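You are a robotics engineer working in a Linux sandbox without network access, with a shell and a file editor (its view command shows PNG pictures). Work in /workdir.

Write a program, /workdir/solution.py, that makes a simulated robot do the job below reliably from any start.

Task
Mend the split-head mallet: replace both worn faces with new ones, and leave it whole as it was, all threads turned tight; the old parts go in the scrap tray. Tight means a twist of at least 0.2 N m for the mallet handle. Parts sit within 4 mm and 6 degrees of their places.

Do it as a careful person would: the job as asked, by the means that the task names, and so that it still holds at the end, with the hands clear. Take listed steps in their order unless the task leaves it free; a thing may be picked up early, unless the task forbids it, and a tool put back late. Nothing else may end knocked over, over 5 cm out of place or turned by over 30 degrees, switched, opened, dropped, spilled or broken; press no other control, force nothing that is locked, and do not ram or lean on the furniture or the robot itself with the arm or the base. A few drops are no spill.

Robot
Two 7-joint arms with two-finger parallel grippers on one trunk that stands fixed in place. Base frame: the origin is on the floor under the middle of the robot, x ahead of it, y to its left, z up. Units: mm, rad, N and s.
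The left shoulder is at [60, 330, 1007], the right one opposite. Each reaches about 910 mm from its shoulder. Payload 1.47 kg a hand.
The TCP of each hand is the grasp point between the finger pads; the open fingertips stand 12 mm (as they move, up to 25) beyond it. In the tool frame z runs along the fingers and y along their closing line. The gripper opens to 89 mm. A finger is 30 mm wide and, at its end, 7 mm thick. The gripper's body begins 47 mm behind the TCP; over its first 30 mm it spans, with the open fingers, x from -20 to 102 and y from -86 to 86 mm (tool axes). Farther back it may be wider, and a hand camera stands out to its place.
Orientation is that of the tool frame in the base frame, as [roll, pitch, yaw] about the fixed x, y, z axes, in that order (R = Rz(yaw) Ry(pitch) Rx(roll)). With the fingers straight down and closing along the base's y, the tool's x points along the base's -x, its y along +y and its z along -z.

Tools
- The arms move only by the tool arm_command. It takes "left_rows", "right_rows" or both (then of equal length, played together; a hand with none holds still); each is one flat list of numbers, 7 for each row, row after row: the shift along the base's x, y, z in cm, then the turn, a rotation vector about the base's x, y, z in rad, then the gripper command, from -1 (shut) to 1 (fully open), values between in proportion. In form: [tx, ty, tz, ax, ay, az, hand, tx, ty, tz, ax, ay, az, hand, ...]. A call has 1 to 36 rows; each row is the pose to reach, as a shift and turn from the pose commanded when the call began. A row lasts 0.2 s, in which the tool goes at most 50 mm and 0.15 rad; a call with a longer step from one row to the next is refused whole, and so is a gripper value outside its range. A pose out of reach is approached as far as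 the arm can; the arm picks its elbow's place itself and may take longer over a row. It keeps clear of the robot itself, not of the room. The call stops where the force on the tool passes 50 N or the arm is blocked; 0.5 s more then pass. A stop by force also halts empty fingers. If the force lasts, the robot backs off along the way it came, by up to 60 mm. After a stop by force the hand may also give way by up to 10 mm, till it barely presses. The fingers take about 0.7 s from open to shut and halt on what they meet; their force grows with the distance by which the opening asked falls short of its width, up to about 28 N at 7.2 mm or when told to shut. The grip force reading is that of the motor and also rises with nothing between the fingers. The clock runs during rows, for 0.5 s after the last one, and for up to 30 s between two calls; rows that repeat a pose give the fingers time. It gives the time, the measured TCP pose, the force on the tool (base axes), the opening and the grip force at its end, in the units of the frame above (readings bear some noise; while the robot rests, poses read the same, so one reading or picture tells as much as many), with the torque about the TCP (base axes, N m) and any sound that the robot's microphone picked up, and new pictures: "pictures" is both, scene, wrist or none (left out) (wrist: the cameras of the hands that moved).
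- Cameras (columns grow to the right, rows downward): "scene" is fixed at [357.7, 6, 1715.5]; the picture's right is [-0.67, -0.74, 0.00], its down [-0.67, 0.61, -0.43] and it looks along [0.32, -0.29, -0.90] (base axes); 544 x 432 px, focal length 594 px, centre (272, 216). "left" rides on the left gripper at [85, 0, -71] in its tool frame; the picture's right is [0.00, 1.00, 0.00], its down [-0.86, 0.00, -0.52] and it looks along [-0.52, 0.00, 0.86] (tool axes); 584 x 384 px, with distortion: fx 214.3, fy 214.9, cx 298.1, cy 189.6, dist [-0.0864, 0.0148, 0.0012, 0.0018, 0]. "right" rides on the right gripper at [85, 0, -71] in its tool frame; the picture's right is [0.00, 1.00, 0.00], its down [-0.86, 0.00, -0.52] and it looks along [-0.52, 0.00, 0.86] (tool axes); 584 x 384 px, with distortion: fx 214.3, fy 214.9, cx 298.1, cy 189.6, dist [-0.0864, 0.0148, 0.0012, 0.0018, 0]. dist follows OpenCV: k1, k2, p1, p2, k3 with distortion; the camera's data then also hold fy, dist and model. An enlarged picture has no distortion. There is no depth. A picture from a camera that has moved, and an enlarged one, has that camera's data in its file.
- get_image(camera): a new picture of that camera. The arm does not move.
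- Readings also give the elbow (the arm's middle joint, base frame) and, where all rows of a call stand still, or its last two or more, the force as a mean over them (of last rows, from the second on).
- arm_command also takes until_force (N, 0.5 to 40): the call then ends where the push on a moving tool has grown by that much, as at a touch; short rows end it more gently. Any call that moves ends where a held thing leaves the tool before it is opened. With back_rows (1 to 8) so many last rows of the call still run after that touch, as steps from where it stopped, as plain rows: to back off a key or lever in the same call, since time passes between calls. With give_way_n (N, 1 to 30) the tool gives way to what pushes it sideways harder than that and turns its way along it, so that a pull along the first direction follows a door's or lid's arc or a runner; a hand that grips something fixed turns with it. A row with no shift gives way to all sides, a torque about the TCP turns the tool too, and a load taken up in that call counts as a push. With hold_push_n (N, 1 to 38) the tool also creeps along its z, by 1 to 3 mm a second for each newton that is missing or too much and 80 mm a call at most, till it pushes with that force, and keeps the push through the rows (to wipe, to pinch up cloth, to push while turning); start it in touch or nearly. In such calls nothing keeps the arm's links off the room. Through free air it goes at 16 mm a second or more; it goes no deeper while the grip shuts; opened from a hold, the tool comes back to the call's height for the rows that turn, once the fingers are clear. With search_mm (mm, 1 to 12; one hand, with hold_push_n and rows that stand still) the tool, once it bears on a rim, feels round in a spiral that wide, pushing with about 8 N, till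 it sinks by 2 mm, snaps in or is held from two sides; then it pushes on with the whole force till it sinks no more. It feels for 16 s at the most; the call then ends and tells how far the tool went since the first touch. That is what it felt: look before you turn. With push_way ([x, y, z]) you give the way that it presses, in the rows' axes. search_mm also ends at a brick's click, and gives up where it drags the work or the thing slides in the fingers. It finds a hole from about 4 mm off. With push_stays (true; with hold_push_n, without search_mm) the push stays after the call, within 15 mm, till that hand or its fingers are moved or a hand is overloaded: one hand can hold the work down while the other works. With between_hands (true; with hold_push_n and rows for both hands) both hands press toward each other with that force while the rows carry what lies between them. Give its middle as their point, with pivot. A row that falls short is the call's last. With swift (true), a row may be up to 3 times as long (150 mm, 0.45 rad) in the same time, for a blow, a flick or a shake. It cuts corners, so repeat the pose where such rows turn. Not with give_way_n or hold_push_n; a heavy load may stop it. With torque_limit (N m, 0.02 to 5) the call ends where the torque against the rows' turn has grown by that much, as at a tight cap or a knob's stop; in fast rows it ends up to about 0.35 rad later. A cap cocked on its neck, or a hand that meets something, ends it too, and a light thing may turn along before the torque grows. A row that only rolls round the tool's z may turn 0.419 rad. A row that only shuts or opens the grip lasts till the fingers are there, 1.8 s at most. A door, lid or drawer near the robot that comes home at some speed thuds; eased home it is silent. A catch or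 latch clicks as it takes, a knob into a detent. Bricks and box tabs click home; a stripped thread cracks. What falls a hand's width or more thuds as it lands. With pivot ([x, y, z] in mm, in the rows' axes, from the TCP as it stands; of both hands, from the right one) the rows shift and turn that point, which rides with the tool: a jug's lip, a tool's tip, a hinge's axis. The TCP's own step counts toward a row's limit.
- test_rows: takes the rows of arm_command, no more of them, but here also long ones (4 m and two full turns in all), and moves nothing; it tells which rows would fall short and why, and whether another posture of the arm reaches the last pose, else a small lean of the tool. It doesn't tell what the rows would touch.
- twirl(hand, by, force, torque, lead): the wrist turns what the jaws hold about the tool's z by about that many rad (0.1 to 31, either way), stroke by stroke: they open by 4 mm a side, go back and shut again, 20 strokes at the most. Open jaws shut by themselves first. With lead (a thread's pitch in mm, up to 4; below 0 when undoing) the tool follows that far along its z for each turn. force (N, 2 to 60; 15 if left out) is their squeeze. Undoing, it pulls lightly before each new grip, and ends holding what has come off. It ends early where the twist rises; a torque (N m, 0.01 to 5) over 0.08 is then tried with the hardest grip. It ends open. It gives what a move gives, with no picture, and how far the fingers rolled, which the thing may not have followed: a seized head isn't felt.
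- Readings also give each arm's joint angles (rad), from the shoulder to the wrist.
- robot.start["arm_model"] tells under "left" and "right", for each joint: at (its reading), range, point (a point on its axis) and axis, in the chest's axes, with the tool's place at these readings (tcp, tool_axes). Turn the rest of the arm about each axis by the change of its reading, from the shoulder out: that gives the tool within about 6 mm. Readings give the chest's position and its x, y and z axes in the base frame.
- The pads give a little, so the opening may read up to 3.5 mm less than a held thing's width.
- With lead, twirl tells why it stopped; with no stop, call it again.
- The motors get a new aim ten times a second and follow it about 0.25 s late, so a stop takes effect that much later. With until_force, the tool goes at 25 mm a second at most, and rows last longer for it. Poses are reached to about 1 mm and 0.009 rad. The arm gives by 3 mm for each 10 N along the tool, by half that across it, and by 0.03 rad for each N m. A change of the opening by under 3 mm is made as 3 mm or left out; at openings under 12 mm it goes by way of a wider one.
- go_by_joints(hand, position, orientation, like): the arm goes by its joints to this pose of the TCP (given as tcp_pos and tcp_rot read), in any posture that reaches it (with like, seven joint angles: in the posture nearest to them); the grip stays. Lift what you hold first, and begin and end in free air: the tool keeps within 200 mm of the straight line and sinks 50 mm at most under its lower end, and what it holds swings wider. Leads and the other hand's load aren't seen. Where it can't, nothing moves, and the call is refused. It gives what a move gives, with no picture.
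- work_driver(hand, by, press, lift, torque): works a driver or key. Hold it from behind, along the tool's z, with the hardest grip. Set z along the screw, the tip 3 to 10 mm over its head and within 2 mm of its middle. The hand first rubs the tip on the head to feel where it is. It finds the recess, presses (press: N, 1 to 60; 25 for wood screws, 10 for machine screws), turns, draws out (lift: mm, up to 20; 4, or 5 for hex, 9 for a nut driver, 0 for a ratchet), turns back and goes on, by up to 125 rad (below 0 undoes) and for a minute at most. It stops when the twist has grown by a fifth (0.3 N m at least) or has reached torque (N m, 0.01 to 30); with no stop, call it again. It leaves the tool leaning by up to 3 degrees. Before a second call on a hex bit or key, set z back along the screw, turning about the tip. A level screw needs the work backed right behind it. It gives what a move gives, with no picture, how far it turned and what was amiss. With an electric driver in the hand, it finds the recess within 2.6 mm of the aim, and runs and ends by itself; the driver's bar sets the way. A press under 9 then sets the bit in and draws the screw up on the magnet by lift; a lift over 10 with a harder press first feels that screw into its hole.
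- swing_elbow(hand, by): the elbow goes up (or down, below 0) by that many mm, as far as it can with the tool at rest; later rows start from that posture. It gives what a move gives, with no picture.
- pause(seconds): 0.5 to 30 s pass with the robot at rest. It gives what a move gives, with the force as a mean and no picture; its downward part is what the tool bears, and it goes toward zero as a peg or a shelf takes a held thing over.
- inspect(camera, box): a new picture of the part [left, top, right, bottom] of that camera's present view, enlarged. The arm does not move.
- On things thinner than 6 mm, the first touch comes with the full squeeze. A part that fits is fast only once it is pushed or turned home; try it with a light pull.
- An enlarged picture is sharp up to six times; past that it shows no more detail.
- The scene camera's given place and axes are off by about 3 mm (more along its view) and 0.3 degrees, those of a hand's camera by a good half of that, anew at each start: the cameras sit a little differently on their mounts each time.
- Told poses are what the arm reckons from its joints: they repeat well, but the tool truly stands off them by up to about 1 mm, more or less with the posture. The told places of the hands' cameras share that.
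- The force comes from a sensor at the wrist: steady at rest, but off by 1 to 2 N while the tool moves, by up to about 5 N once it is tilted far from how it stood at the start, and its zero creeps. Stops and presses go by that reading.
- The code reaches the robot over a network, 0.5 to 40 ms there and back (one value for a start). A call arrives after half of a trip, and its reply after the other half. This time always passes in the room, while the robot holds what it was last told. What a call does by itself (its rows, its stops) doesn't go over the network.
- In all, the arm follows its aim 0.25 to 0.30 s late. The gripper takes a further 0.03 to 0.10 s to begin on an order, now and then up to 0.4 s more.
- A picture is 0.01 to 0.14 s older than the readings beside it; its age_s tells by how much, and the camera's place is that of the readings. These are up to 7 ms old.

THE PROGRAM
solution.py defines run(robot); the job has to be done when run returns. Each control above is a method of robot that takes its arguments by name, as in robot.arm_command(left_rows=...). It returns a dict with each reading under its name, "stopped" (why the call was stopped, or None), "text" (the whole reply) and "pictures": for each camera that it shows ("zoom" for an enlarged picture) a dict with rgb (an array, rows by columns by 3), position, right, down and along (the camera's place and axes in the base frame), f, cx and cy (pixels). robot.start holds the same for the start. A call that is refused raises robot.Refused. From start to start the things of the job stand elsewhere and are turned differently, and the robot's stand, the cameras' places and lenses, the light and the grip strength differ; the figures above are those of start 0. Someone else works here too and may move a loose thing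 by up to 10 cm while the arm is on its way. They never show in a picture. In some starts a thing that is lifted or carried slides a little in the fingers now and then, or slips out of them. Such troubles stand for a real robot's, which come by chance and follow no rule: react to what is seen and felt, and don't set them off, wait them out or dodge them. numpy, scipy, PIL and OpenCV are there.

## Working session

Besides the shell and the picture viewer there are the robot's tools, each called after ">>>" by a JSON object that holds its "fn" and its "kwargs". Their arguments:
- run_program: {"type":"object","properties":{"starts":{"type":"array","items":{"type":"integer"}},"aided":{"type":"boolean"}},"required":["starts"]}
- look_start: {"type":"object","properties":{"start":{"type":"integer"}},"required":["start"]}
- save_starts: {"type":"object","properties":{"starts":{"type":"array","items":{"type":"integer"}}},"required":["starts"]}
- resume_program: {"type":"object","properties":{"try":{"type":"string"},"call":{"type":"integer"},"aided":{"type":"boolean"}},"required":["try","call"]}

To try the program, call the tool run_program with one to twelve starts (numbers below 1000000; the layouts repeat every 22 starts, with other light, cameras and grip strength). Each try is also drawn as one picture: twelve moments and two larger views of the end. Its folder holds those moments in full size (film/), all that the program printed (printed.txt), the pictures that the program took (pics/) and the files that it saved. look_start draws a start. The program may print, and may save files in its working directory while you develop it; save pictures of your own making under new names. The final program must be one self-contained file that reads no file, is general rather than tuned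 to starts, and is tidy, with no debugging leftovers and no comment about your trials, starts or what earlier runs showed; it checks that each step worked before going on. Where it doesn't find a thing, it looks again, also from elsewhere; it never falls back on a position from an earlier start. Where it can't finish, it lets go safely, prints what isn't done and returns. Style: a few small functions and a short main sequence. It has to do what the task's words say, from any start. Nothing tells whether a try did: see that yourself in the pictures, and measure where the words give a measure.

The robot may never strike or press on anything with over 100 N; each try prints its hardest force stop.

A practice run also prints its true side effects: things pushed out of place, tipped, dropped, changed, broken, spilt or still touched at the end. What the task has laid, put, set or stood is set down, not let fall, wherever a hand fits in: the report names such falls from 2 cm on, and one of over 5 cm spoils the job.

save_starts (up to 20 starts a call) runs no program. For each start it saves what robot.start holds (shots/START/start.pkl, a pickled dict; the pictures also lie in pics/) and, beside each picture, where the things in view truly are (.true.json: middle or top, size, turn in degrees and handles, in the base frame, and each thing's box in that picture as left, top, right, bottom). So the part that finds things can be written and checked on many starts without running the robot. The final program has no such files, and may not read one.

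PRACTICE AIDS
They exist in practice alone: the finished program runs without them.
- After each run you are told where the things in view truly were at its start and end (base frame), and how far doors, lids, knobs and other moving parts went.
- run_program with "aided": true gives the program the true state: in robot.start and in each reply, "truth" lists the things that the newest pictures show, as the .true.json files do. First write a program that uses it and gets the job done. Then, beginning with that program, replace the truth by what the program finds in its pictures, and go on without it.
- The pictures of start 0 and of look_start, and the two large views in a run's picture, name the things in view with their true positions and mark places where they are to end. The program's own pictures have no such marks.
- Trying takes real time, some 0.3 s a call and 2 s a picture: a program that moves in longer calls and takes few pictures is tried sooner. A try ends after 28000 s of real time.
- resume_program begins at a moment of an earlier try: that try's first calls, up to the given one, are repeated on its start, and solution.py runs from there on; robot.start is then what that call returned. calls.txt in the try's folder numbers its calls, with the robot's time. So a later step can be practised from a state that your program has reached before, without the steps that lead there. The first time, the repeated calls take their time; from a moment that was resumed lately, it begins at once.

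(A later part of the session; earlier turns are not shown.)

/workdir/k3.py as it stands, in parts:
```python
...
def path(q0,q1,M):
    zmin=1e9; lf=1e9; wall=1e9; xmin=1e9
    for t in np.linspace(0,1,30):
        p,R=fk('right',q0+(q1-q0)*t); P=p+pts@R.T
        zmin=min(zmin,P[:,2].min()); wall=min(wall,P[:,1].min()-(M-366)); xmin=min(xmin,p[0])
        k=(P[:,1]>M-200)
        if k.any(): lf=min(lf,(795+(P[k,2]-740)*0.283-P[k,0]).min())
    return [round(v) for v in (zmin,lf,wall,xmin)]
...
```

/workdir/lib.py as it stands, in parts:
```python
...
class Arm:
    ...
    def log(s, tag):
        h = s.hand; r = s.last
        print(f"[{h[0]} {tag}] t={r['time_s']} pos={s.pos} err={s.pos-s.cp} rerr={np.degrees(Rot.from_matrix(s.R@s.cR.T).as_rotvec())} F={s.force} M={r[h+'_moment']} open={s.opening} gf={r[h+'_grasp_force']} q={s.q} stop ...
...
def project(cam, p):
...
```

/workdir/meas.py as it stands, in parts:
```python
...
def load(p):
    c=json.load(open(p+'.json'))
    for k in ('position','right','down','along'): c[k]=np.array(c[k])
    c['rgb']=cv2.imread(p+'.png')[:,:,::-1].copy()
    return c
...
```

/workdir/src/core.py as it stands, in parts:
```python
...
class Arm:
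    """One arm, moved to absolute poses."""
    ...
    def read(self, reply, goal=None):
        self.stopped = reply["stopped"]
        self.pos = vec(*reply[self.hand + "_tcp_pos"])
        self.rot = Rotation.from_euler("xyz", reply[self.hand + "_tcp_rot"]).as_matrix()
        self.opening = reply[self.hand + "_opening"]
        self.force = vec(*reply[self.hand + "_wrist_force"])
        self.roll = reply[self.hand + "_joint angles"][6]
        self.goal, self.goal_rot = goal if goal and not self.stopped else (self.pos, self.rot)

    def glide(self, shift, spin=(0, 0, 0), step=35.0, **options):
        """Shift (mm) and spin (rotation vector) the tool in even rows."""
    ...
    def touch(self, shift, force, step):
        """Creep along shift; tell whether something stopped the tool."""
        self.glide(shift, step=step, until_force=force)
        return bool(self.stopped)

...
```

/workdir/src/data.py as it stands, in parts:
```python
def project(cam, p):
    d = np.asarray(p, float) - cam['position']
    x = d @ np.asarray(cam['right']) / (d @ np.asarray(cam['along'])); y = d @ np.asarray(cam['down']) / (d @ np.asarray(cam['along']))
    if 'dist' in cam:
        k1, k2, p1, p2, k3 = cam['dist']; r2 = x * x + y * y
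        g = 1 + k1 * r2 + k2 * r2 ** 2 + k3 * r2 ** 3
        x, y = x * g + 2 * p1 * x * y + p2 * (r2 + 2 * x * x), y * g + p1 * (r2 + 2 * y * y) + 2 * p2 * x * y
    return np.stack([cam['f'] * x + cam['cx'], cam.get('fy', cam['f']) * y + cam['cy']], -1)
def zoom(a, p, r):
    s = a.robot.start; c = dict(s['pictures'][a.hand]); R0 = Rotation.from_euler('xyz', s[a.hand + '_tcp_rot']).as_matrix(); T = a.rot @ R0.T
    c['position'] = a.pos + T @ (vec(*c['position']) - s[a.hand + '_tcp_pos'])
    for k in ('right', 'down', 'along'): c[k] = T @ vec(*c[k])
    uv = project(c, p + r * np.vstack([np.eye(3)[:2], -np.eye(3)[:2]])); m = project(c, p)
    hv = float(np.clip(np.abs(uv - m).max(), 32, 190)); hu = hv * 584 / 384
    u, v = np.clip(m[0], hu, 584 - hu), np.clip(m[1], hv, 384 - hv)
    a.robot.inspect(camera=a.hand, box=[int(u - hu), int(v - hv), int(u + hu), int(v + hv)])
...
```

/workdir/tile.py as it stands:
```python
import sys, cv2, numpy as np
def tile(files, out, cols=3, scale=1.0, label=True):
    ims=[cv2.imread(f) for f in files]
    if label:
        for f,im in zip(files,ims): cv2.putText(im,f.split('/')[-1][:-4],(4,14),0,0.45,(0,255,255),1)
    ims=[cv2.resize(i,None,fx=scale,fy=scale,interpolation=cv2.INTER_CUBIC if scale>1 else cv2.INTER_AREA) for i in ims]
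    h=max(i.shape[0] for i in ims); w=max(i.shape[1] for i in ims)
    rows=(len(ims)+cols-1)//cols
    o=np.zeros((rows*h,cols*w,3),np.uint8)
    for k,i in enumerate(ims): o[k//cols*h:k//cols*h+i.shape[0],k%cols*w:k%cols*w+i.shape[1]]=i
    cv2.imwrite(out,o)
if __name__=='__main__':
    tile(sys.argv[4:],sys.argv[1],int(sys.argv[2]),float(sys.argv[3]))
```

```bash
cd /workdir; for s in 6 9 20 3; do echo == $s; sed -n '/^20[0-9] /,$p' runs/012_start$s/log.txt | cut -c1-220 | sed 's/ q \[[^]]*\]//' | tail -18; done
```

```text
== 6
208 inspect r run>fit_handle>zoom handle[630, -129, 864]/150/0
209 411s r run>fit_handle>touch [633.1, -130.4, 917.6] az150 F [0.4, -0.3, 0.6] o 26.7 ose now lies on the row's line, as far along as the tool got
# length 177.60000000000002
210 413s r run>fit_handle>move [632.6, -130.0, 1004.8] az150 F [0.4, -0.1, -1.1] o 26.7 
211 inspect r run>fit_handle>zoom handle[630, -129, 935]/150/0
212 414s r run>fit_handle>move [705.3, -129.8, 1006.1] az150 F [0.2, -0.1, -0.9] o 26.7 
213 inspect r run>fit_handle>zoom handle[702, -129, 936]/150/0
214 416s r run>fit_handle>touch [705.2, -129.4, 999.5] az150 F [0.3, -0.3, 0.7] o 26.7 ose now lies on the row's line, as far along as the tool got
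215 inspect r run>fit_handle>zoom handle[702, -128, 930]/150/0
# nut at 81.89999999999998
216 424s r run>fit_handle [705.5, -129.6, 998.7] az-108 F [0.4, 0.3, -1.1] o 26.7 
217 inspect r run>fit_handle>zoom handle[704, -131, 929]/-108/1
218 426s r run>fit_handle>touch [705.4, -129.9, 1001.9] az-108 F [0.3, 0.0, -1.3] o 26.7 
# pull False 3.199999999999932
# FAILED not engaged
219 get_image r run>pic handle[704, -132, 932]/-108/1
220 get_image l run>pic
221 get_image r run
== 9
208 inspect r run>fit_handle>zoom handle[633, -230, 866]/-30/0
209 405s r run>fit_handle>touch [634.1, -230.2, 916.3] az150 F [-0.5, -0.3, 0.0] o 26.9 ose now lies on the row's line, as far along as the tool got
# length 176.29999999999995
210 407s r run>fit_handle>move [632.6, -229.6, 1003.9] az150 F [-0.2, -0.5, -1.2] o 26.9 
211 inspect r run>fit_handle>zoom handle[632, -230, 935]/-30/0
212 408s r run>fit_handle>move [704.1, -229.1, 1003.6] az150 F [-0.3, 0.1, -0.5] o 26.9 
213 inspect r run>fit_handle>zoom handle[703, -230, 935]/-30/0
214 410s r run>fit_handle>touch [704.4, -229.8, 998.5] az150 F [-0.4, -0.4, 0.2] o 26.9 ose now lies on the row's line, as far along as the tool got
215 inspect r run>fit_handle>zoom handle[704, -230, 930]/-30/0
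# nut at 82.20000000000005
216 418s r run>fit_handle [704.9, -229.3, 996.7] az-107 F [-0.4, -0.4, 0.0] o 26.9 
217 inspect r run>fit_handle>zoom jaw[704, -231, 793]/-90/1 handle[705, -230, 928]/73/0
218 420s r run>fit_handle>touch [704.8, -229.6, 1000.5] az-107 F [-0.4, -0.4, -0.1] o 26.9 
# pull False 3.7999999999999545
# FAILED not engaged
219 get_image r run>pic handle[705, -231, 932]/73/0
220 get_image l run>pic
221 get_image r run
== 20
208 inspect r run>fit_handle>zoom handle[633, -129, 866]/-31/0
209 396s r run>fit_handle>touch [633.2, -129.6, 915.8] az150 F [0.3, -0.1, 0.2] o 26.9 ose now lies on the row's line, as far along as the tool got
# length 175.79999999999995
210 397s r run>fit_handle>move [632.7, -129.9, 1002.6] az150 F [0.3, -0.1, -0.4] o 26.9 
211 inspect r run>fit_handle>zoom handle[632, -130, 934]/-31/0
212 400s r run>fit_handle>move [704.5, -129.4, 1004.4] az150 F [0.2, 0.0, -0.2] o 26.9 
213 inspect r run>fit_handle>zoom handle[704, -129, 936]/-31/0
214 403s r run>fit_handle>touch [704.6, -130.4, 992.1] az150 F [0.7, -0.3, 0.1] o 26.9 ose now lies on the row's line, as far along as the tool got
215 inspect r run>fit_handle>zoom handle[705, -130, 924]/-31/0
# nut at 76.30000000000007
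216 411s r run>fit_handle [704.6, -130.3, 990.7] az-108 F [0.6, -0.4, 1.8] o 26.9 
217 inspect r run>fit_handle>zoom handle[705, -130, 923]/72/0
218 414s r run>fit_handle>touch [704.4, -129.4, 994.6] az-108 F [0.5, 0.0, -1.8] o 26.9 
# pull False 3.8999999999999773
# FAILED not engaged
219 get_image r run>pic new face[705, -94, 779]/180/90 new face[704, -166, 779]/0/90 jaw[705, -131, 796]/-90/0 handle[704, -130, 926]/72/0 crown[704, -130, 791]/-90/0
220 get_image l run>pic crown[704, -130, 790]/-90/0
221 get_image r run new face[704, -94, 779]/180/90
== 3
208 inspect r run>fit_handle>zoom handle[631, -230, 864]/-30/0
209 397s r run>fit_handle>touch [633.6, -230.1, 917.7] az150 F [0.7, -0.2, 0.1] o 26.7 ose now lies on the row's line, as far along as the tool got
# length 177.70000000000005
210 398s r run>fit_handle>move [631.7, -230.1, 1005.7] az150 F [0.2, 0.4, -1.6] o 26.7 
211 inspect r run>fit_handle>zoom handle[630, -230, 936]/-30/0
212 400s r run>fit_handle>move [704.1, -230.1, 1005.7] az150 F [0.4, 0.0, -1.5] o 26.7 
213 inspect r run>fit_handle>zoom handle[703, -230, 935]/-30/0
214 402s r run>fit_handle>touch [704.2, -229.8, 999.8] az150 F [0.7, 0.1, -0.2] o 26.7 ose now lies on the row's line, as far along as the tool got
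215 inspect r run>fit_handle>zoom handle[703, -230, 929]/-30/0
# nut at 82.09999999999991
216 410s r run>fit_handle [703.5, -229.5, 997.0] az-108 F [0.9, -0.1, -1.8] o 26.7 
217 inspect r run>fit_handle>zoom new face[704, -194, 776]/180/90 jaw[704, -230, 793]/-90/1 handle[703, -230, 927]/72/0 crown[704, -230, 787]/-90/1
218 412s r run>fit_handle>touch [703.3, -230.1, 1001.8] az-108 F [0.3, 0.1, -1.8] o 26.7 
# pull False 4.7999999999999545
# FAILED not engaged
219 get_image r run>pic handle[702, -231, 931]/72/1
220 get_image l run>pic
221 get_image r run
```

```bash
cd /workdir && python3 - <<'E'
import json
for s in (20,):
    for l in open(f'runs/012_start{s}/calls.jsonl'):
        r=json.loads(l)
        if r['n']>=212: print(r['n'],r['call'],r['time_s'],r['right_tcp_pos'],r['right_wrist_force'],r['right_moment'],[(t['name'][-6:],t['centre'],t['foot_top_z']) for t in r['truth'] if 'mallet' in t['name'] and 'leaf' not in t['name']])
E
cut -c1-200 runs/012_start6/log.txt | sed 's/ q \[[^]]*\]//; s/run>//' | sed -n '1,50p;186,208p'
```

```text
212 arm_command 399.7 [704.5, -129.4, 1004.4] [0.2, 0.0, -0.2] [0.0, 0.03, 0.02] [('et jaw', [705.0, -131.0, 793.0], [776.0, 809.0]), ('handle', [704.0, -129.0, 936.0], [829.0, 1044.0]), (' crown', [705.0, -130.0, 787.0], [752.0, 822.0])]
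1 4s l by_joints [519.9, 250.1, 999.9] az-30 F [3.0, -1.4, 5.4] o 88.7 
2 8s r survey>by_joints [579.9, -249.6, 1059.4] az0 F [-0.8, -2.2, -0.6] o 88.7 
3 get_image r survey>pic new face[840, -441, 757]/21/0 new face[595, -314, 757]/12/0 jaw[705, -130, 793]/-90/0 handle[705, -130, 917]/-90/0 worn face[705, -95, 776]/-177/90 worn face[705, -165, 77
4 inspect r zoom
5 12s r remove_handle>move [615.7, -220.2, 1041.4] az-90 F [0.0, -0.3, -0.1] o 88.7 
6 13s r remove_handle>move [705.8, -200.6, 985.6] az-90 F [-0.2, -0.1, 0.1] o 88.7 
7 15s r remove_handle>move [705.2, -130.5, 985.6] az-90 F [-0.2, -0.2, 0.2] o 88.7 
8 inspect r remove_handle>zoom
9 18s r remove_handle>swing [704.7, -130.5, 985.2] az0 F [-0.2, 0.0, -0.3] o 88.7 
10 inspect r remove_handle>zoom
11 21s r remove_handle>swing [705.3, -130.9, 986.1] az90 F [-0.1, -0.1, 0.0] o 88.7 
12 inspect r remove_handle>zoom
13 22s r remove_handle>move [705.2, -130.8, 985.7] az90 F [-0.1, -0.2, -0.2] o 88.7 
14 23s r remove_handle>jaws [705.2, -130.8, 985.7] az90 F [-0.2, -0.1, 0.0] o 40.0 
15 87s r remove_handle>twirl [705.7, -130.0, 990.2] az-180 F [0.1, -0.1, -0.1] o 39.7 
16 160s r remove_handle>twirl [704.2, -131.5, 998.6] az-180 F [0.1, -0.1, -1.6] o 26.7 it has come off its thread and is still held
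17 161s r remove_handle>move [704.8, -130.0, 1004.2] az-180 F [0.1, -0.1, -1.5] o 26.7 
18 inspect r remove_handle>zoom jaw[705, -130, 793]/-89/1 handle[705, -130, 934]/179/1 worn face[704, -95, 776]/1/90 worn face[706, -166, 776]/-179/90
19 163s r remove_handle>move [604.6, -110.2, 1003.3] az-180 F [0.1, -0.1, -1.4] o 26.7 
20 167s r remove_handle>swing [605.0, -110.0, 1003.9] az50 F [-0.1, -0.1, -1.3] o 26.7 
21 168s r remove_handle>move [605.2, -110.1, 1004.3] az50 F [-0.1, 0.0, -1.4] o 26.7 
22 get_image r remove_handle>pic handle[605, -110, 935]/50/1
23 169s l remove_handle>jaws [520.0, 249.9, 999.9] az-30 F [3.4, -1.3, 5.1] o 60.1 
24 172s l remove_handle>move [536.6, -52.3, 890.7] az-39 F [2.8, -1.5, 6.1] o 60.1 
25 get_image l remove_handle>pic handle[605, -111, 934]/50/1
26 174s l remove_handle>move [605.4, -109.9, 882.8] az-39 F [2.8, -1.3, 6.3] o 60.1 
27 175s l remove_handle>jaws [604.5, -110.3, 883.1] az-39 F [2.2, -2.2, 6.1] o 23.6 
28 176s r remove_handle>jaws [605.1, -110.0, 1004.2] az50 F [0.0, -0.2, 0.0] o 39.7 
29 177s r remove_handle>move [604.8, -109.8, 1077.8] az50 F [0.2, 0.0, -0.3] o 39.7 
30 get_image l remove_handle>pic handle[606, -109, 934]/50/0
31 181s l remove_handle>move [580.4, 309.1, 883.9] az-14 F [4.0, -0.4, 4.6] o 23.6 
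32 get_image l remove_handle>pic handle[589, 308, 935]/75/10 hammer peg[622, 609, 782]/-90/0
33 183s r remove_jaw>see_crown>move [704.6, -130.0, 880.8] az50 F [0.1, -0.1, -0.4] o 39.7 
34 188s r remove_jaw>see_crown>swing [705.0, -129.6, 880.2] az-90 F [0.3, -0.4, -0.1] o 39.7 
35 188s r remove_jaw>see_crown>move [705.0, -129.8, 880.2] az-90 F [0.2, -0.5, 0.0] o 39.7 
36 190s r remove_jaw>see_crown>jaws [705.0, -129.7, 880.2] az-90 F [0.3, -0.6, 0.1] o 69.8 
37 inspect r remove_jaw>see_crown>zoom
38 191s r remove_jaw>jaws [705.1, -129.5, 881.4] az-90 F [0.3, -0.4, -0.1] o 45.0 
39 192s r remove_jaw>move [705.2, -129.9, 824.1] az-90 F [0.3, 0.0, 0.0] o 45.0 
40 193s r remove_jaw>jaws [705.3, -129.9, 823.9] az-90 F [0.7, -0.4, 2.1] o 27.9 
41 195s r remove_jaw>move [705.0, -130.6, 878.5] az-90 F [0.2, 0.0, -2.8] o 27.9 
42 get_image r remove_jaw>pic jaw[705, -131, 847]/-89/0 worn face[705, -166, 776]/1/90
43 197s r remove_jaw>move [581.5, -130.3, 878.7] az-90 F [0.1, -0.3, -2.8] o 27.9 
44 get_image r remove_jaw>pic jaw[581, -131, 848]/-89/0 handle[589, 308, 934]/75/10
45 199s r remove_jaw>move [582.4, -130.4, 801.1] az-90 F [-0.1, -0.3, -2.6] o 27.9 
46 201s r remove_jaw>touch [581.8, -129.8, 790.3] az-90 F [0.2, -0.3, -2.1] o 27.9 ose now lies on the row's line, as far along as the tool got
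47 202s r remove_jaw>jaws [581.9, -129.8, 790.3] az-90 F [0.2, 0.0, 0.1] o 44.3 
48 203s r remove_jaw>move [581.9, -130.5, 879.8] az-90 F [0.2, -0.1, -0.1] o 44.3 
49 inspect r remove_jaw>zoom jaw[582, -130, 760]/-89/0
50 205s r scrap>move [705.0, -75.2, 883.9] az-90 F [0.4, -0.1, 0.3] o 44.3 
186 get_image r fit_jaw>pic
187 380s r fit_jaw>jaws [705.0, -129.7, 824.0] az-90 F [0.3, -0.3, 0.1] o 44.3 
188 380s r fit_jaw>see_crown>move [704.7, -130.3, 879.6] az-90 F [0.3, 0.0, -0.4] o 44.3 
189 381s r fit_jaw>see_crown>swing [705.0, -130.0, 880.0] az-90 F [0.3, 0.0, 0.1] o 44.3 
190 382s r fit_jaw>see_crown>move [705.0, -130.0, 879.9] az-90 F [0.3, 0.0, 0.0] o 44.3 
191 383s r fit_jaw>see_crown>jaws [705.1, -130.1, 879.9] az-90 F [0.2, -0.2, 0.1] o 69.8 
192 inspect r fit_jaw>see_crown>zoom
193 385s r fit_handle>move [604.9, -110.3, 1077.3] az-90 F [0.4, -0.2, -0.3] o 69.8 
194 390s r fit_handle>swing [605.3, -109.5, 1078.1] az50 F [0.5, -0.1, -0.1] o 69.8 
195 390s r fit_handle>move [605.4, -109.7, 1078.1] az50 F [0.4, -0.1, 0.0] o 69.8 
196 391s r fit_handle>jaws [605.5, -109.7, 1078.0] az50 F [0.4, -0.2, 0.0] o 49.6 
197 395s l fit_handle>move [605.4, -109.3, 881.5] az-39 F [3.0, -2.2, 6.1] o 23.6 
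198 get_image l fit_handle>pic handle[607, -108, 933]/50/0
199 get_image r fit_handle>pic
200 397s r fit_handle>move [605.4, -110.1, 1002.6] az50 F [0.2, -0.1, 0.3] o 49.6 
201 398s r fit_handle>jaws [605.3, -110.1, 1002.6] az50 F [0.2, 0.1, 0.4] o 26.7 
202 399s l fit_handle>jaws [605.5, -109.4, 881.3] az-39 F [3.1, -1.9, 6.2] o 59.5 
203 401s l fit_handle>move [529.7, -46.1, 890.2] az-39 F [2.9, -1.6, 6.2] o 59.5 
204 get_image l fit_handle>pic handle[607, -108, 932]/50/0
205 404s l fit_handle>move [519.9, 250.0, 998.4] az-28 F [2.7, -1.7, 5.4] o 59.5 
206 407s r fit_handle>swing [605.6, -109.9, 1002.4] az150 F [0.2, -0.2, 0.3] o 26.7 
207 408s r fit_handle>move [633.0, -129.6, 934.4] az150 F [0.3, 0.0, 0.2] o 26.7 
208 inspect r fit_handle>zoom handle[630, -129, 864]/150/0Traceback (most recent call last):
  File "<stdin>", line 5, in <module>
KeyError: 'time_s'
```

```bash
cd /workdir && cat > src/exp1.py <<'E'

def run(robot):
    a = Arm(robot, 'right'); a.grip = -1
    def T(tag):
        r = robot.get_image(camera='right'); print(tag, a.pos, a.force, [(t['name'][-6:], t['centre'], t['tilt']) for t in r['truth'] if 'mallet' in t['name'] and 'leaf' not in t['name']])
    a.touch([0, 0, -12], 2, 1.5); T('touch')
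    r = robot.arm_command(right_rows=[0, 0, 0, 0, 0, 0, -1] * 10, hold_push_n=5, search_mm=5); a.read(r); print(r['time_s'], r['text'].split('chest axes')[1][53:]); T('search')
    a.read(robot.pause(seconds=1)); T('pause')
    a.glide([0, 0, -1.0], [0, 0, -4.5]); T('turn')
    for i in range(4):
        a.glide([0, 0, 1.0]); a.read(robot.pause(seconds=1)); T('up')
E
cat src/core.py src/exp1.py > solution.py; grep -n "^21[0-9]" runs/012_start6/calls.txt | cut -c1-120
```

```text
210:210 412.8 s arm_command
211:211 412.8 s inspect
212:212 414.3 s arm_command
213:213 414.4 s inspect
214:214 416.4 s arm_command
215:215 416.4 s inspect
216:216 424.0 s arm_command
217:217 424.0 s inspect
218:218 426.4 s arm_command
219:219 426.4 s get_image
```

>>> {"fn": "resume_program", "kwargs": {"try": "012_start6", "call": 212, "aided": true}}

```text
start 6: the program ran to its end; ended at 452 s after 20 calls; force stops 0; side effects: sm handle is still touched; picture: runs/013_start6/film.png
truly, at the start (base frame, mm): new face middle [840.0, -441.0, 757.0], turned 21.0 degrees; new face middle [595.0, -314.0, 757.0], turned 12.0 degrees; mallet jaw middle [705.0, -130.0, 793.0], turned -90.0 degrees; mallet handle middle [705.0, -130.0, 917.0], turned -90.0 degrees; worn face middle [705.0, -95.0, 776.0], turned -177.0 degrees; worn face middle [705.0, -165.0, 776.0], turned -165.0 degrees; scrap top [620.0, 31.0, 744.0], turned 76.0 degrees
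truly, at the end (base frame, mm): new face middle [707.0, -167.0, 780.0], turned 0.0 degrees; new face middle [707.0, -95.0, 780.0], turned 1.0 degrees; mallet jaw middle [707.0, -131.0, 797.0], turned -90.0 degrees; mallet handle middle [708.0, -131.0, 927.0], turned -108.0 degrees; worn face middle [613.0, -1.0, 763.0], turned -13.0 degrees; worn face middle [623.0, 47.0, 763.0], turned -14.0 degrees; scrap top [620.0, 31.0, 744.0], turned 76.0 degrees; mallet leaflet middle [824.0, -63.0, 890.0], turned -88.0 degrees; mallet crown middle [707.0, -131.0, 791.0], turned -90.0 degrees; nail set middle [684.0, 216.0, 756.0], turned -90.0 degrees; scrap tray middle [620.0, 31.0, 753.0], turned 76.0 degrees; green curved claw hammer middle [690.0, 314.0, 751.0], turned -90.0 degrees; yellow tack hammer middle [678.0, 448.0, 748.0], turned -90.0 degrees; hammer peg middle [622.0, 561.0, 782.0], turned -90.0 degrees; hammer peg middle [664.0, 561.0, 782.0], turned -90.0 degrees; hammer peg middle [706.0, 561.0, 782.0], turned -90.0 degrees
touch [ 705.1 -129.4  999.7] [ 0.4 -0.4  0.8] [('et jaw', [705.0, -130.0, 793.0], 0), ('handle', [702.0, -128.0, 930.0], 0), (' crown', [705.0, -130.0, 787.0], 0)]
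433.5 , 1.0]]
search [ 708.1 -128.1  999.7] [-0.5 -0.2  4.3] [('et jaw', [706.0, -130.0, 793.0], 2), ('handle', [705.0, -127.0, 930.0], 0), (' crown', [706.0, -130.0, 787.0], 2)]
pause [ 708.1 -128.1  999.7] [-0.4 -0.1  4.1] [('et jaw', [706.0, -130.0, 793.0], 2), ('handle', [705.0, -127.0, 930.0], 0), (' crown', [706.0, -130.0, 787.0], 2)]
turn [ 709.5 -127.3  995.3] [-0.2  0.2 -7.4] [('et jaw', [706.0, -130.0, 795.0], 1), ('handle', [707.0, -130.0, 925.0], 1), (' crown', [706.0, -130.0, 789.0], 1)]
up [ 709.7 -127.6  995.8] [-0.2  0.2 -7.2] [('et jaw', [706.0, -130.0, 795.0], 1), ('handle', [708.0, -130.0, 925.0], 1), (' crown', [706.0, -130.0, 789.0], 1)]
up [ 709.9 -128.   997. ] [-0.1  0.  -7.7] [('et jaw', [707.0, -130.0, 796.0], 1), ('handle', [708.0, -130.0, 927.0], 1), (' crown', [707.0, -130.0, 791.0], 1)]
up [ 709.4 -128.1  997.7] [ 0.2  0.  -7.6] [('et jaw', [707.0, -131.0, 797.0], 1), ('handle', [708.0, -131.0, 927.0], 0), (' crown', [707.0, -131.0, 791.0], 0)]
up [ 709.4 -128.1  997.7] [ 0.2  0.  -7.7] [('et jaw', [707.0, -131.0, 797.0], 1), ('handle', [708.0, -131.0, 927.0], 0), (' crown', [707.0, -131.0, 791.0], 0)]
```

```bash
cd /workdir && python3 tile.py pics/t1.png 4 0.75 $(for s in 6 9 20 3; do for n in 208 211 213 192; do echo runs/012_start$s/pics/${n}_zoom.png; done; done)
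```

```text
[ WARN:0@0.007] global loadsave.cpp:275 findDecoder imread_('runs/012_start6/pics/208_zoom.png'): can't open/read file: check file path/integrity
[ WARN:0@0.007] global loadsave.cpp:275 findDecoder imread_('runs/012_start6/pics/211_zoom.png'): can't open/read file: check file path/integrity
[ WARN:0@0.007] global loadsave.cpp:275 findDecoder imread_('runs/012_start6/pics/213_zoom.png'): can't open/read file: check file path/integrity
[ WARN:0@0.007] global loadsave.cpp:275 findDecoder imread_('runs/012_start6/pics/192_zoom.png'): can't open/read file: check file path/integrity
[ WARN:0@0.007] global loadsave.cpp:275 findDecoder imread_('runs/012_start9/pics/208_zoom.png'): can't open/read file: check file path/integrity
[ WARN:0@0.007] global loadsave.cpp:275 findDecoder imread_('runs/012_start9/pics/211_zoom.png'): can't open/read file: check file path/integrity
[ WARN:0@0.007] global loadsave.cpp:275 findDecoder imread_('runs/012_start9/pics/213_zoom.png'): can't open/read file: check file path/integrity
[ WARN:0@0.007] global loadsave.cpp:275 findDecoder imread_('runs/012_start9/pics/192_zoom.png'): can't open/read file: check file path/integrity
[ WARN:0@0.007] global loadsave.cpp:275 findDecoder imread_('runs/012_start20/pics/208_zoom.png'): can't open/read file: check file path/integrity
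[ WARN:0@0.007] global loadsave.cpp:275 findDecoder imread_('runs/012_start20/pics/211_zoom.png'): can't open/read file: check file path/integrity
[ WARN:0@0.013] global loadsave.cpp:275 findDecoder imread_('runs/012_start20/pics/192_zoom.png'): can't open/read file: check file path/integrity
[ WARN:0@0.013] global loadsave.cpp:275 findDecoder imread_('runs/012_start3/pics/208_zoom.png'): can't open/read file: check file path/integrity
[ WARN:0@0.013] global loadsave.cpp:275 findDecoder imread_('runs/012_start3/pics/211_zoom.png'): can't open/read file: check file path/integrity
[ WARN:0@0.019] global loadsave.cpp:275 findDecoder imread_('runs/012_start3/pics/192_zoom.png'): can't open/read file: check file path/integrity
Traceback (most recent call last):
  File "/workdir/tile.py", line 13, in <module>
    tile(sys.argv[4:],sys.argv[1],int(sys.argv[2]),float(sys.argv[3]))
    ~~~~^^^^^^^^^^^^^^^^^^^^^^^^^^^^^^^^^^^^^^^^^^^^^^^^^^^^^^^^^^^^^^
  File "/workdir/tile.py", line 6, in tile
    ims=[cv2.resize(i,None,fx=scale,fy=scale,interpolation=cv2.INTER_CUBIC if scale>1 else cv2.INTER_AREA) for i in ims]
         ~~~~~~~~~~^^^^^^^^^^^^^^^^^^^^^^^^^^^^^^^^^^^^^^^^^^^^^^^^^^^^^^^^^^^^^^^^^^^^^^^^^^^^^^^^^^^^^^^
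cv2.error: OpenCV(4.12.0) /io/opencv/modules/imgproc/src/resize.cpp:4208: error: (-215:Assertion failed) !ssize.empty() in function 'resize'
```

View /workdir/pics/t1.png

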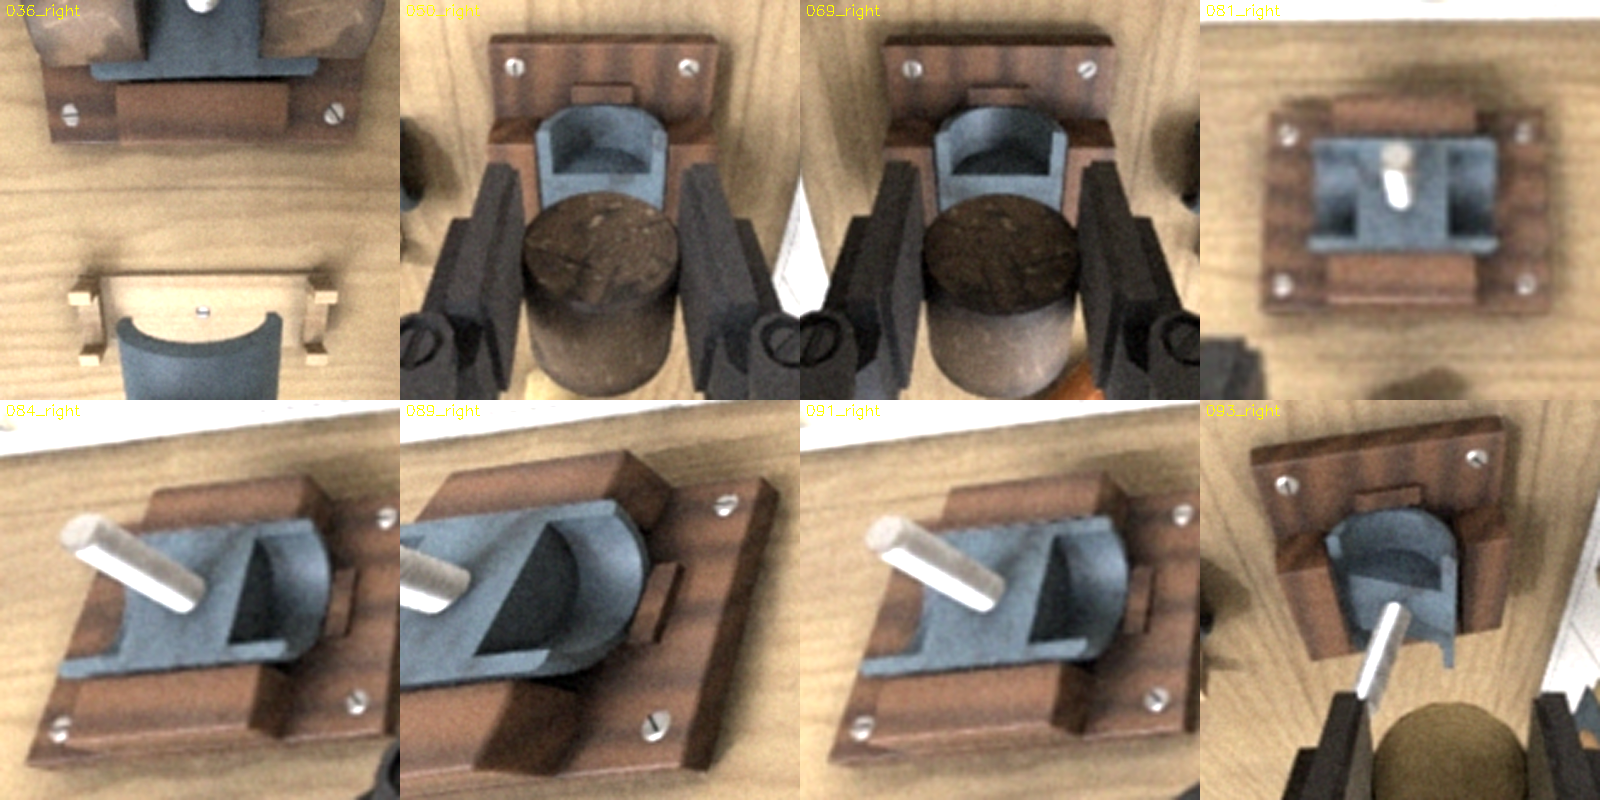

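```bash
cd /workdir && for s in 6 20; do ls runs/012_start$s/pics | grep png | tr '\n' ' '; echo; grep -c "inspect\|get_image" runs/012_start$s/calls.txt; done; du -sh runs; df -h . | tail -1
```

```text
000_left.png 000_right.png 000_scene.png 004_right.png 005_zoom.png 010_zoom.png 012_zoom.png 015_zoom.png 023_zoom.png 027_right.png 031_left.png 036_left.png 039_left.png 044_zoom.png 050_right.png 052_right.png 058_zoom.png 064_zoom.png 068_right.png 072_right.png 074_right.png 080_right.png 087_zoom.png 091_right.png 096_right.png 098_right.png 103_right.png 110_zoom.png 114_right.png 117_right.png 119_zoom.png 122_zoom.png 124_zoom.png 126_right.png 128_right.png 130_right.png 132_zoom.png 134_right.png 137_right.png 140_right.png 143_zoom.png 150_zoom.png 154_right.png 157_right.png 159_zoom.png 161_zoom.png 163_zoom.png 166_right.png 168_right.png 170_right.png 172_zoom.png 174_right.png 176_right.png 180_right.png 183_zoom.png 189_zoom.png 197_right.png 198_zoom.png 202_right.png 204_right.png 206_right.png 212_zoom.png 219_left.png 220_right.png 225_left.png 230_zoom.png 233_zoom.png 235_zoom.png 237_zoom.png 239_zoom.png 241_right.png 242_left.png 243_scene.png 
70
000_left.png 000_right.png 000_scene.png 004_right.png 005_zoom.png 010_zoom.png 012_zoom.png 015_zoom.png 023_zoom.png 028_right.png 031_left.png 037_left.png 039_left.png 045_zoom.png 050_right.png 052_right.png 058_zoom.png 064_zoom.png 068_right.png 073_right.png 075_right.png 080_right.png 087_zoom.png 092_right.png 096_right.png 098_right.png 104_right.png 111_zoom.png 115_right.png 118_right.png 120_zoom.png 122_zoom.png 125_zoom.png 127_right.png 129_right.png 131_right.png 133_zoom.png 135_right.png 138_right.png 141_right.png 144_zoom.png 151_zoom.png 155_right.png 158_right.png 160_zoom.png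 162_zoom.png 164_zoom.png 167_right.png 169_right.png 171_right.png 173_zoom.png 175_right.png 177_right.png 181_right.png 184_zoom.png 190_zoom.png 198_right.png 199_zoom.png 203_right.png 205_right.png 207_right.png 213_zoom.png 220_left.png 221_right.png 226_left.png 231_zoom.png 234_zoom.png 236_zoom.png 238_zoom.png 240_zoom.png 243_right.png 244_left.png 245_scene.png 
70
237M	runs
/dev/vda        252G  1.7G   80G   3% /
```

```bash
cd /workdir && cat > ds.py <<'E'
import json, glob, numpy as np, cv2, os
from scipy.spatial.transform import Rotation
def loadcam(f):
    c=json.load(open(f[:-4]+'.json'))
    for k in ('position','right','down','along'): c[k]=np.array(c[k])
    c['rgb']=cv2.imread(f)[:,:,::-1].copy(); return c
def shots(run):
    fs=sorted((f for f in glob.glob(f'runs/{run}/pics/*.png') if not os.path.basename(f).startswith('000')),key=lambda f:int(os.path.basename(f).split('_')[0]))
    out=[]; last={}
    for l in open(f'runs/{run}/calls.jsonl'):
        r=json.loads(l)
        if r['call'] in ('get_image','inspect'):
            if len(out)>=len(fs): break
            h=r['hand']
            out.append(dict(n=r['n'],by='>'.join(r['by']),file=fs[len(out)],truth=r.get('truth',[]),hand=h,run=run,pos=np.array(last[h+'_tcp_pos']),rot=Rotation.from_euler('xyz',last[h+'_tcp_rot']).as_matrix(),opening=last[h+'_opening'],last=last))
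        else: last=r
    return out
def shot(run,n): return [s for s in shots(run) if s['n']==n][0]
def sheet(ims,cols,out='pics/t1.png',scale=1.0,labels=None):
    ims=[np.ascontiguousarray(i) for i in ims]
    ims=[cv2.resize(i,None,fx=scale,fy=scale,interpolation=cv2.INTER_AREA if scale<1 else cv2.INTER_CUBIC) for i in ims]
    h=max(i.shape[0] for i in ims); w=max(i.shape[1] for i in ims); rows=(len(ims)+cols-1)//cols
    o=np.zeros((rows*h,cols*w,3),np.uint8)
    for k,i in enumerate(ims):
        if i.ndim==2: i=np.dstack([i]*3)
        i=np.ascontiguousarray(i.astype(np.uint8))
        if labels: cv2.putText(i,str(labels[k]),(3,13),0,0.42,(255,255,0),1)
        o[k//cols*h:k//cols*h+i.shape[0],k%cols*w:k%cols*w+i.shape[1]]=i
    cv2.imwrite(out,o[:,:,::-1])
def view(runs,ns,cols=None,scale=0.75,out='pics/t1.png',gamma=1.0):
    L=[(r,n) for r in runs for n in ns]
    sheet([(255*(loadcam(shot(r,n)['file'])['rgb']/255.)**gamma).astype(np.uint8) for r,n in L],cols or len(ns),out,scale,[f'{r} {n}' for r,n in L])
R12=[f'012_start{s}' for s in (6,9,20,3)]
E
python3 -c "
from ds import *
view(R12,[208,211,213,192],gamma=0.8)"
```

```text
(no output)
```

View /workdir/pics/t1.png

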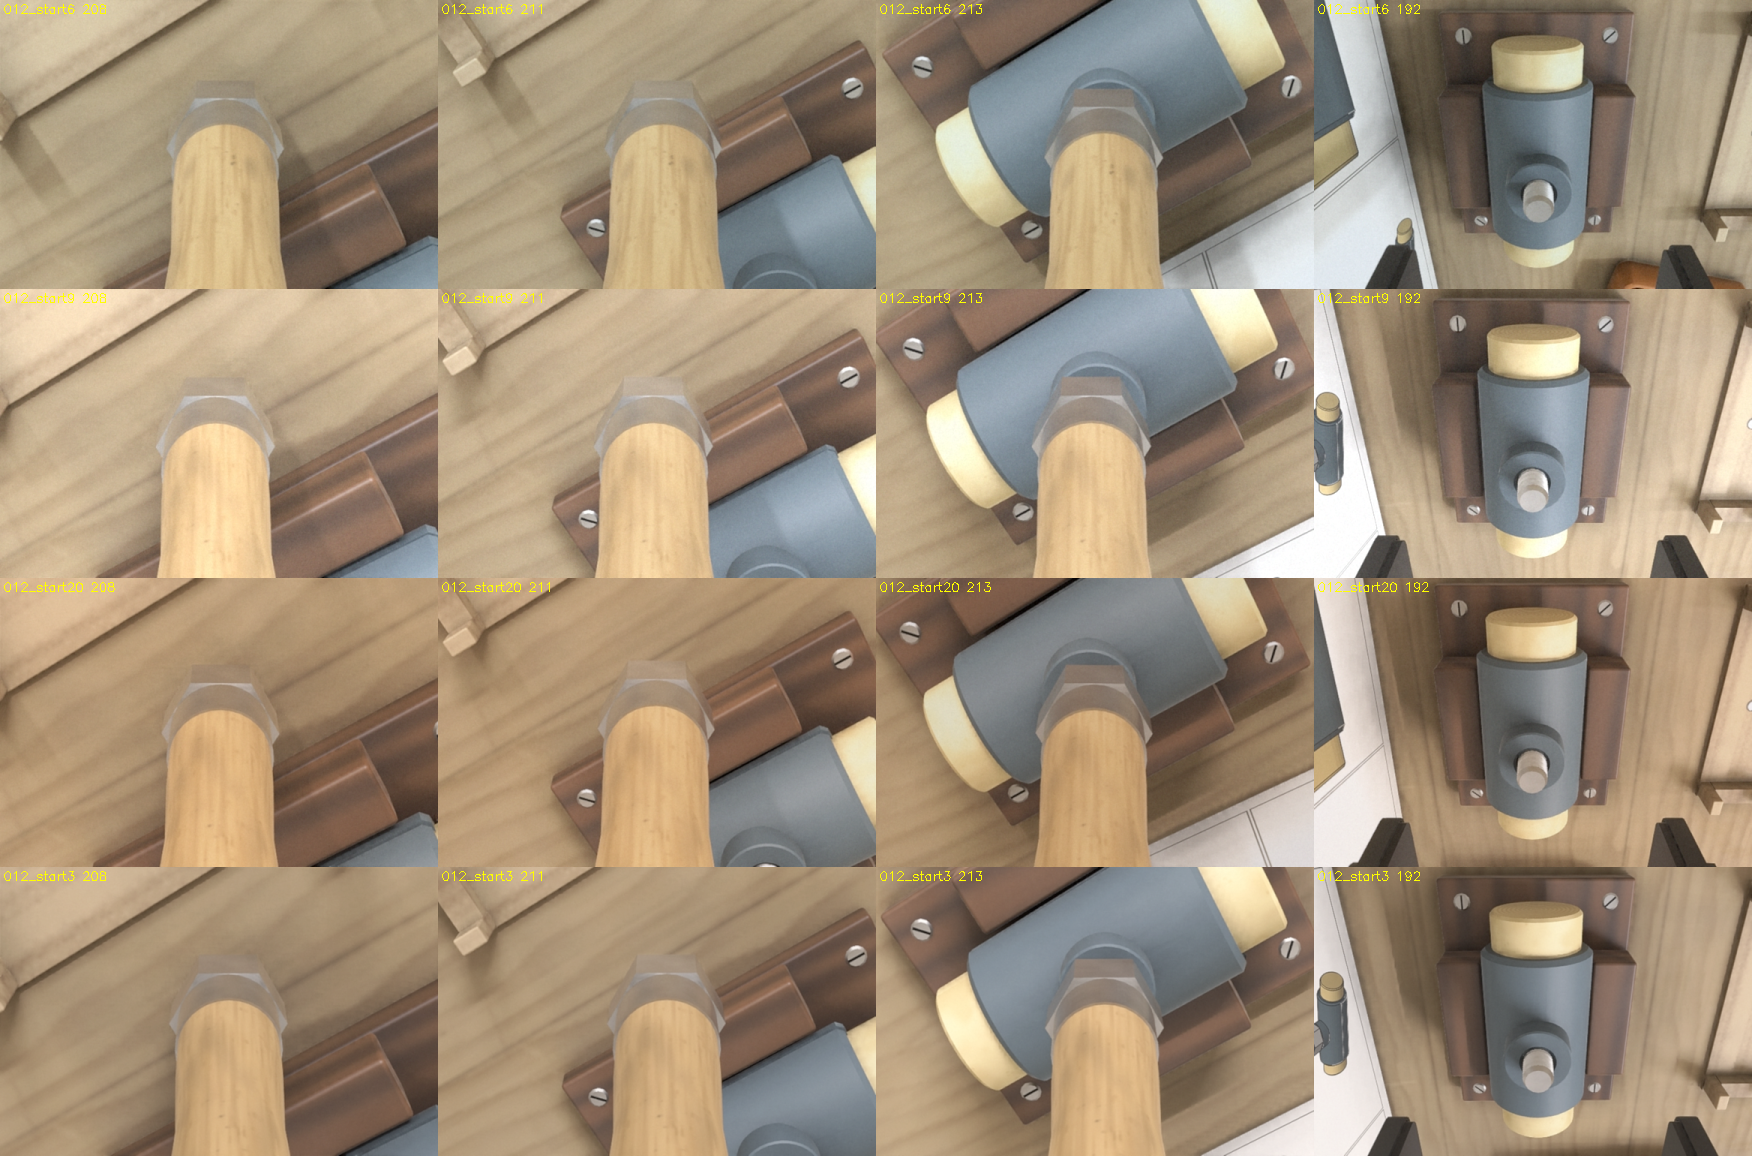

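```bash
cd /workdir && cat > v1.py <<'E'
import numpy as np, cv2
from ds import *
from lib import project
from scipy.optimize import least_squares
np.set_printoptions(precision=2,suppress=True,linewidth=170)
def plan(cam, centre, half, scale):
    t=np.arange(-round(half*scale),round(half*scale)+1)/scale
    grid=np.asarray(centre,float)+np.dstack([*np.meshgrid(t,t),np.zeros((len(t),)*2)])
    uv=project(cam,grid).astype(np.float32)
    d=np.linalg.norm(cam['position']-centre); k=cam['f']/d/scale
    src=cam['rgb'].astype(np.float32)
    if k>1.2: src=cv2.GaussianBlur(src,(0,0),0.45*k)
    return cv2.remap(src,uv[...,0],uv[...,1],cv2.INTER_LINEAR,borderMode=cv2.BORDER_REPLICATE),grid
def find_disc(cam, guess, radius, search, weights=(1/3,1/3,1/3), facing=None, arc=0.0, scale=5, soft=0.05, blur=0.3, dbg=False):
    img,grid=plan(cam,guess,search+radius+2,scale)
    f=cv2.GaussianBlur(np.log(img+8)@np.float32(weights),(0,0),blur*scale)
    gy,gx=np.gradient(f*scale); m=np.hypot(gx,gy)+soft
    n=round((radius+1.5)*scale); x,y=np.meshgrid(*[np.arange(-n,n+1)/scale]*2); r=np.hypot(x,y)+1e-6
    ring=np.exp(-0.5*((r-radius)*scale/1.0)**2)
    if facing is not None: ring*=(x*facing[0]+y*facing[1])/r>arc
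    ring/=ring.sum()
    sc=-(cv2.filter2D(gx/m,-1,ring*x/r)+cv2.filter2D(gy/m,-1,ring*y/r))
    sc[np.linalg.norm(grid-guess,axis=2)>search]=-1
    i=np.unravel_index(sc.argmax(),sc.shape)
    w=np.clip(sc-0.93*sc[i],0,None)*(np.linalg.norm(grid-grid[i],axis=2)<1.5)
    p=(grid*w[...,None]).sum((0,1))/w.sum() if sc[i]>0 else grid[i]
    if dbg:
        o=np.clip(img*1.3,0,255).astype(np.uint8).copy(); c=((p-grid[0,0])[:2]*scale*16).astype(int)
        cv2.circle(o,tuple(c),int(radius*scale*16),(0,255,0),1,cv2.LINE_AA,4); return p,sc[i],o
    return p,sc[i]
if __name__=='__main__':
  for run in R12:
    S=shots(run); M=np.array([t for t in S[0]['truth'] if t['name']=='mallet jaw'][0]['centre']); M[2]=740
    ims=[]
    for s in S:
        if 'zoom' not in s['file']: continue
        c=loadcam(s['file']); o=[]
        for sx,sy in ((-1,-1),(-1,1),(1,1),(1,-1)):
            g=M+[sx*32,sy*52,9.5]; u,v=project(c,g)
            if not(8<u<576 and 8<v<376): o.append('   --   '); continue
            p,sc,im=find_disc(c,g,3.5,6,dbg=True); ims.append(im)
            o.append(f'{(p-g)[:2]} {sc:.2f}')
        if run==R12[0] or s['n'] in (4,8,10,12,37): print(s['n'],s['by'][4:22],*o)
    if run==R12[0]: sheet(ims,14)
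E
python3 v1.py
```

```text
4 zoom [-0.45  0.31] 0.85 [-0.27  1.48] 0.78 [2.3  4.14] 0.23 [ 4.82 -0.03] 0.88
8 remove_handle>zoom [-2.13  1.45] 0.85 [-2.1   2.92] 0.78 [2.89 2.82] 0.78 [3.14 1.25] 0.87
10 remove_handle>zoom [-3.21  0.73] 0.79 [-2.76  2.06] 0.85 [2.15 1.82] 0.78 [2.3  0.37] 0.88
12 remove_handle>zoom [-2.12  0.07] 0.81 [-1.5   1.42] 0.86 [3.28 1.36] 0.81 [ 3.49 -0.16] 0.83
18 remove_handle>zoom    --       --    [4.35 1.86] 0.78 [4.55 0.28] 0.79
37 remove_jaw>see_cro [-2.4   0.78] 0.87 [-2.32  2.5 ] 0.79 [3.19 2.39] 0.74 [3.08 0.51] 0.87
49 remove_jaw>zoom    --    [-0.61  2.21] 0.78    --       --   
54 scrap>zoom [-1.31 -1.29] 0.72 [-1.27  0.54] 0.86 [3.85 0.36] 0.83 [ 4.01 -1.65] 0.77
75 scrap>zoom [-2.2  1.7] 0.85 [-1.85  3.62] 0.74 [3.52 3.6 ] 0.73 [3.47 1.46] 0.87
96 see_crown>zoom [-2.36  0.75] 0.85 [-2.15  2.42] 0.80 [3.14 2.34] 0.76 [2.65 0.64] 0.81
105 new_face>zoom    --       --       --       --   
107 new_face>zoom    --       --       --       --   
109 new_face>zoom    --       --       --       --   
117 new_face>zoom [ 0.54 -5.83] 0.28 [-0.91 -0.69] 0.82 [ 4.19 -0.89] 0.78 [4.86 1.9 ] 0.30
127 new_face>zoom [ 0.54 -2.81] 0.30 [-1.8  -1.63] 0.82 [ 3.85 -1.82] 0.77 [-4.24 -2.15] 0.31
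133 new_face>see_crown [-2.32  0.54] 0.83 [-2.15  2.36] 0.79 [3.26 2.22] 0.74 [2.73 0.4 ] 0.80
142 new_face>zoom    --       --       --       --   
144 new_face>zoom    --       --       --       --   
146 new_face>zoom    --       --       --       --   
154 new_face>zoom [-2.05  2.51] 0.81 [0.42 3.15] 0.31 [-4.44  3.4 ] 0.43 [3.4  2.63] 0.81
164 new_face>zoom [-2.37  2.93] 0.82 [0.14 0.3 ] 0.31 [-4.05 -4.26] 0.42 [3.74 2.88] 0.84
170 new_face>see_crown [-1.94  0.64] 0.86 [-1.76  2.53] 0.79 [3.73 2.32] 0.77 [3.61 0.37] 0.88
178 fit_jaw>zoom    --    [-0.17  2.71] 0.79    --       --   
192 fit_jaw>see_crown> [-2.55  0.98] 0.86 [-2.38  2.7 ] 0.78 [3.07 2.49] 0.73 [2.98 0.7 ] 0.87
208 fit_handle>zoom    --       --       --       --   
211 fit_handle>zoom [-0.19  0.29] 0.81 [0.17 1.82] 0.82    --       --   
213 fit_handle>zoom [0.56 0.21] 0.79    --    [5.6  1.99] 0.70 [ 5.88 -0.21] 0.72
215 fit_handle>zoom [-0.77  0.05] 0.80    --    [4.55 1.66] 0.80 [4.68 0.06] 0.77
217 fit_handle>zoom    --    [-1.63  1.31] 0.77 [3.84 1.37] 0.41    --   
4 zoom [-0.23  0.15] 0.83 [-0.16  1.92] 0.84 [4.84 1.96] 0.80 [5.39 0.05] 0.83
8 remove_handle>zoom [-1.65 -0.64] 0.86 [-1.8  1.1] 0.82 [3.56 1.15] 0.76 [ 4.1  -0.72] 0.86
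10 remove_handle>zoom [-1.73 -0.87] 0.76 [-1.61  1.03] 0.85 [3.52 1.12] 0.79 [ 3.97 -1.11] 0.86
12 remove_handle>zoom [-1.54  0.06] 0.76 [-1.65  1.57] 0.85 [3.5  1.66] 0.80 [ 4.22 -0.4 ] 0.82
37 remove_jaw>see_cro [-2.18 -0.45] 0.85 [-2.29  2.02] 0.79 [3.68 2.22] 0.71 [ 3.9  -0.47] 0.87
4 zoom [-0.65 -1.31] 0.86 [-0.85 -0.65] 0.84 [4.38 1.48] 0.24 [ 4.46 -1.46] 0.86
8 remove_handle>zoom [-3.12 -1.9 ] 0.84 [-3.63 -1.62] 0.84 [ 0.98 -1.14] 0.77 [ 1.86 -1.73] 0.86
10 remove_handle>zoom [-2.75 -1.49] 0.77 [-2.77 -0.79] 0.84 [ 1.62 -0.45] 0.80 [ 2.39 -1.4 ] 0.87
12 remove_handle>zoom [-3.01 -0.86] 0.78 [-3.26 -0.2 ] 0.88 [1.18 0.04] 0.80 [ 1.79 -0.85] 0.83
37 remove_jaw>see_cro [-3.08 -1.91] 0.84 [-3.42 -1.17] 0.80 [ 1.24 -1.12] 0.72 [ 2.09 -1.86] 0.86
4 zoom [-0.4   0.37] 0.85 [-0.38  2.24] 0.84 [4.75 2.45] 0.80 [5.38 0.22] 0.83
8 remove_handle>zoom [-3.34  0.8 ] 0.86 [-3.39  2.29] 0.80 [1.92 2.86] 0.71 [2.48 0.64] 0.87
10 remove_handle>zoom [-2.81 -0.17] 0.79 [-2.61  1.65] 0.78 [2.61 1.74] 0.79 [ 2.97 -0.57] 0.85
12 remove_handle>zoom [-2.02  0.45] 0.77 [-1.74  2.33] 0.84 [3.46 2.4 ] 0.80 [3.85 0.34] 0.83
37 remove_jaw>see_cro [-3.7   1.05] 0.86 [-3.8   3.56] 0.80 [2.14 4.03] 0.70 [2.66 0.9 ] 0.86
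```

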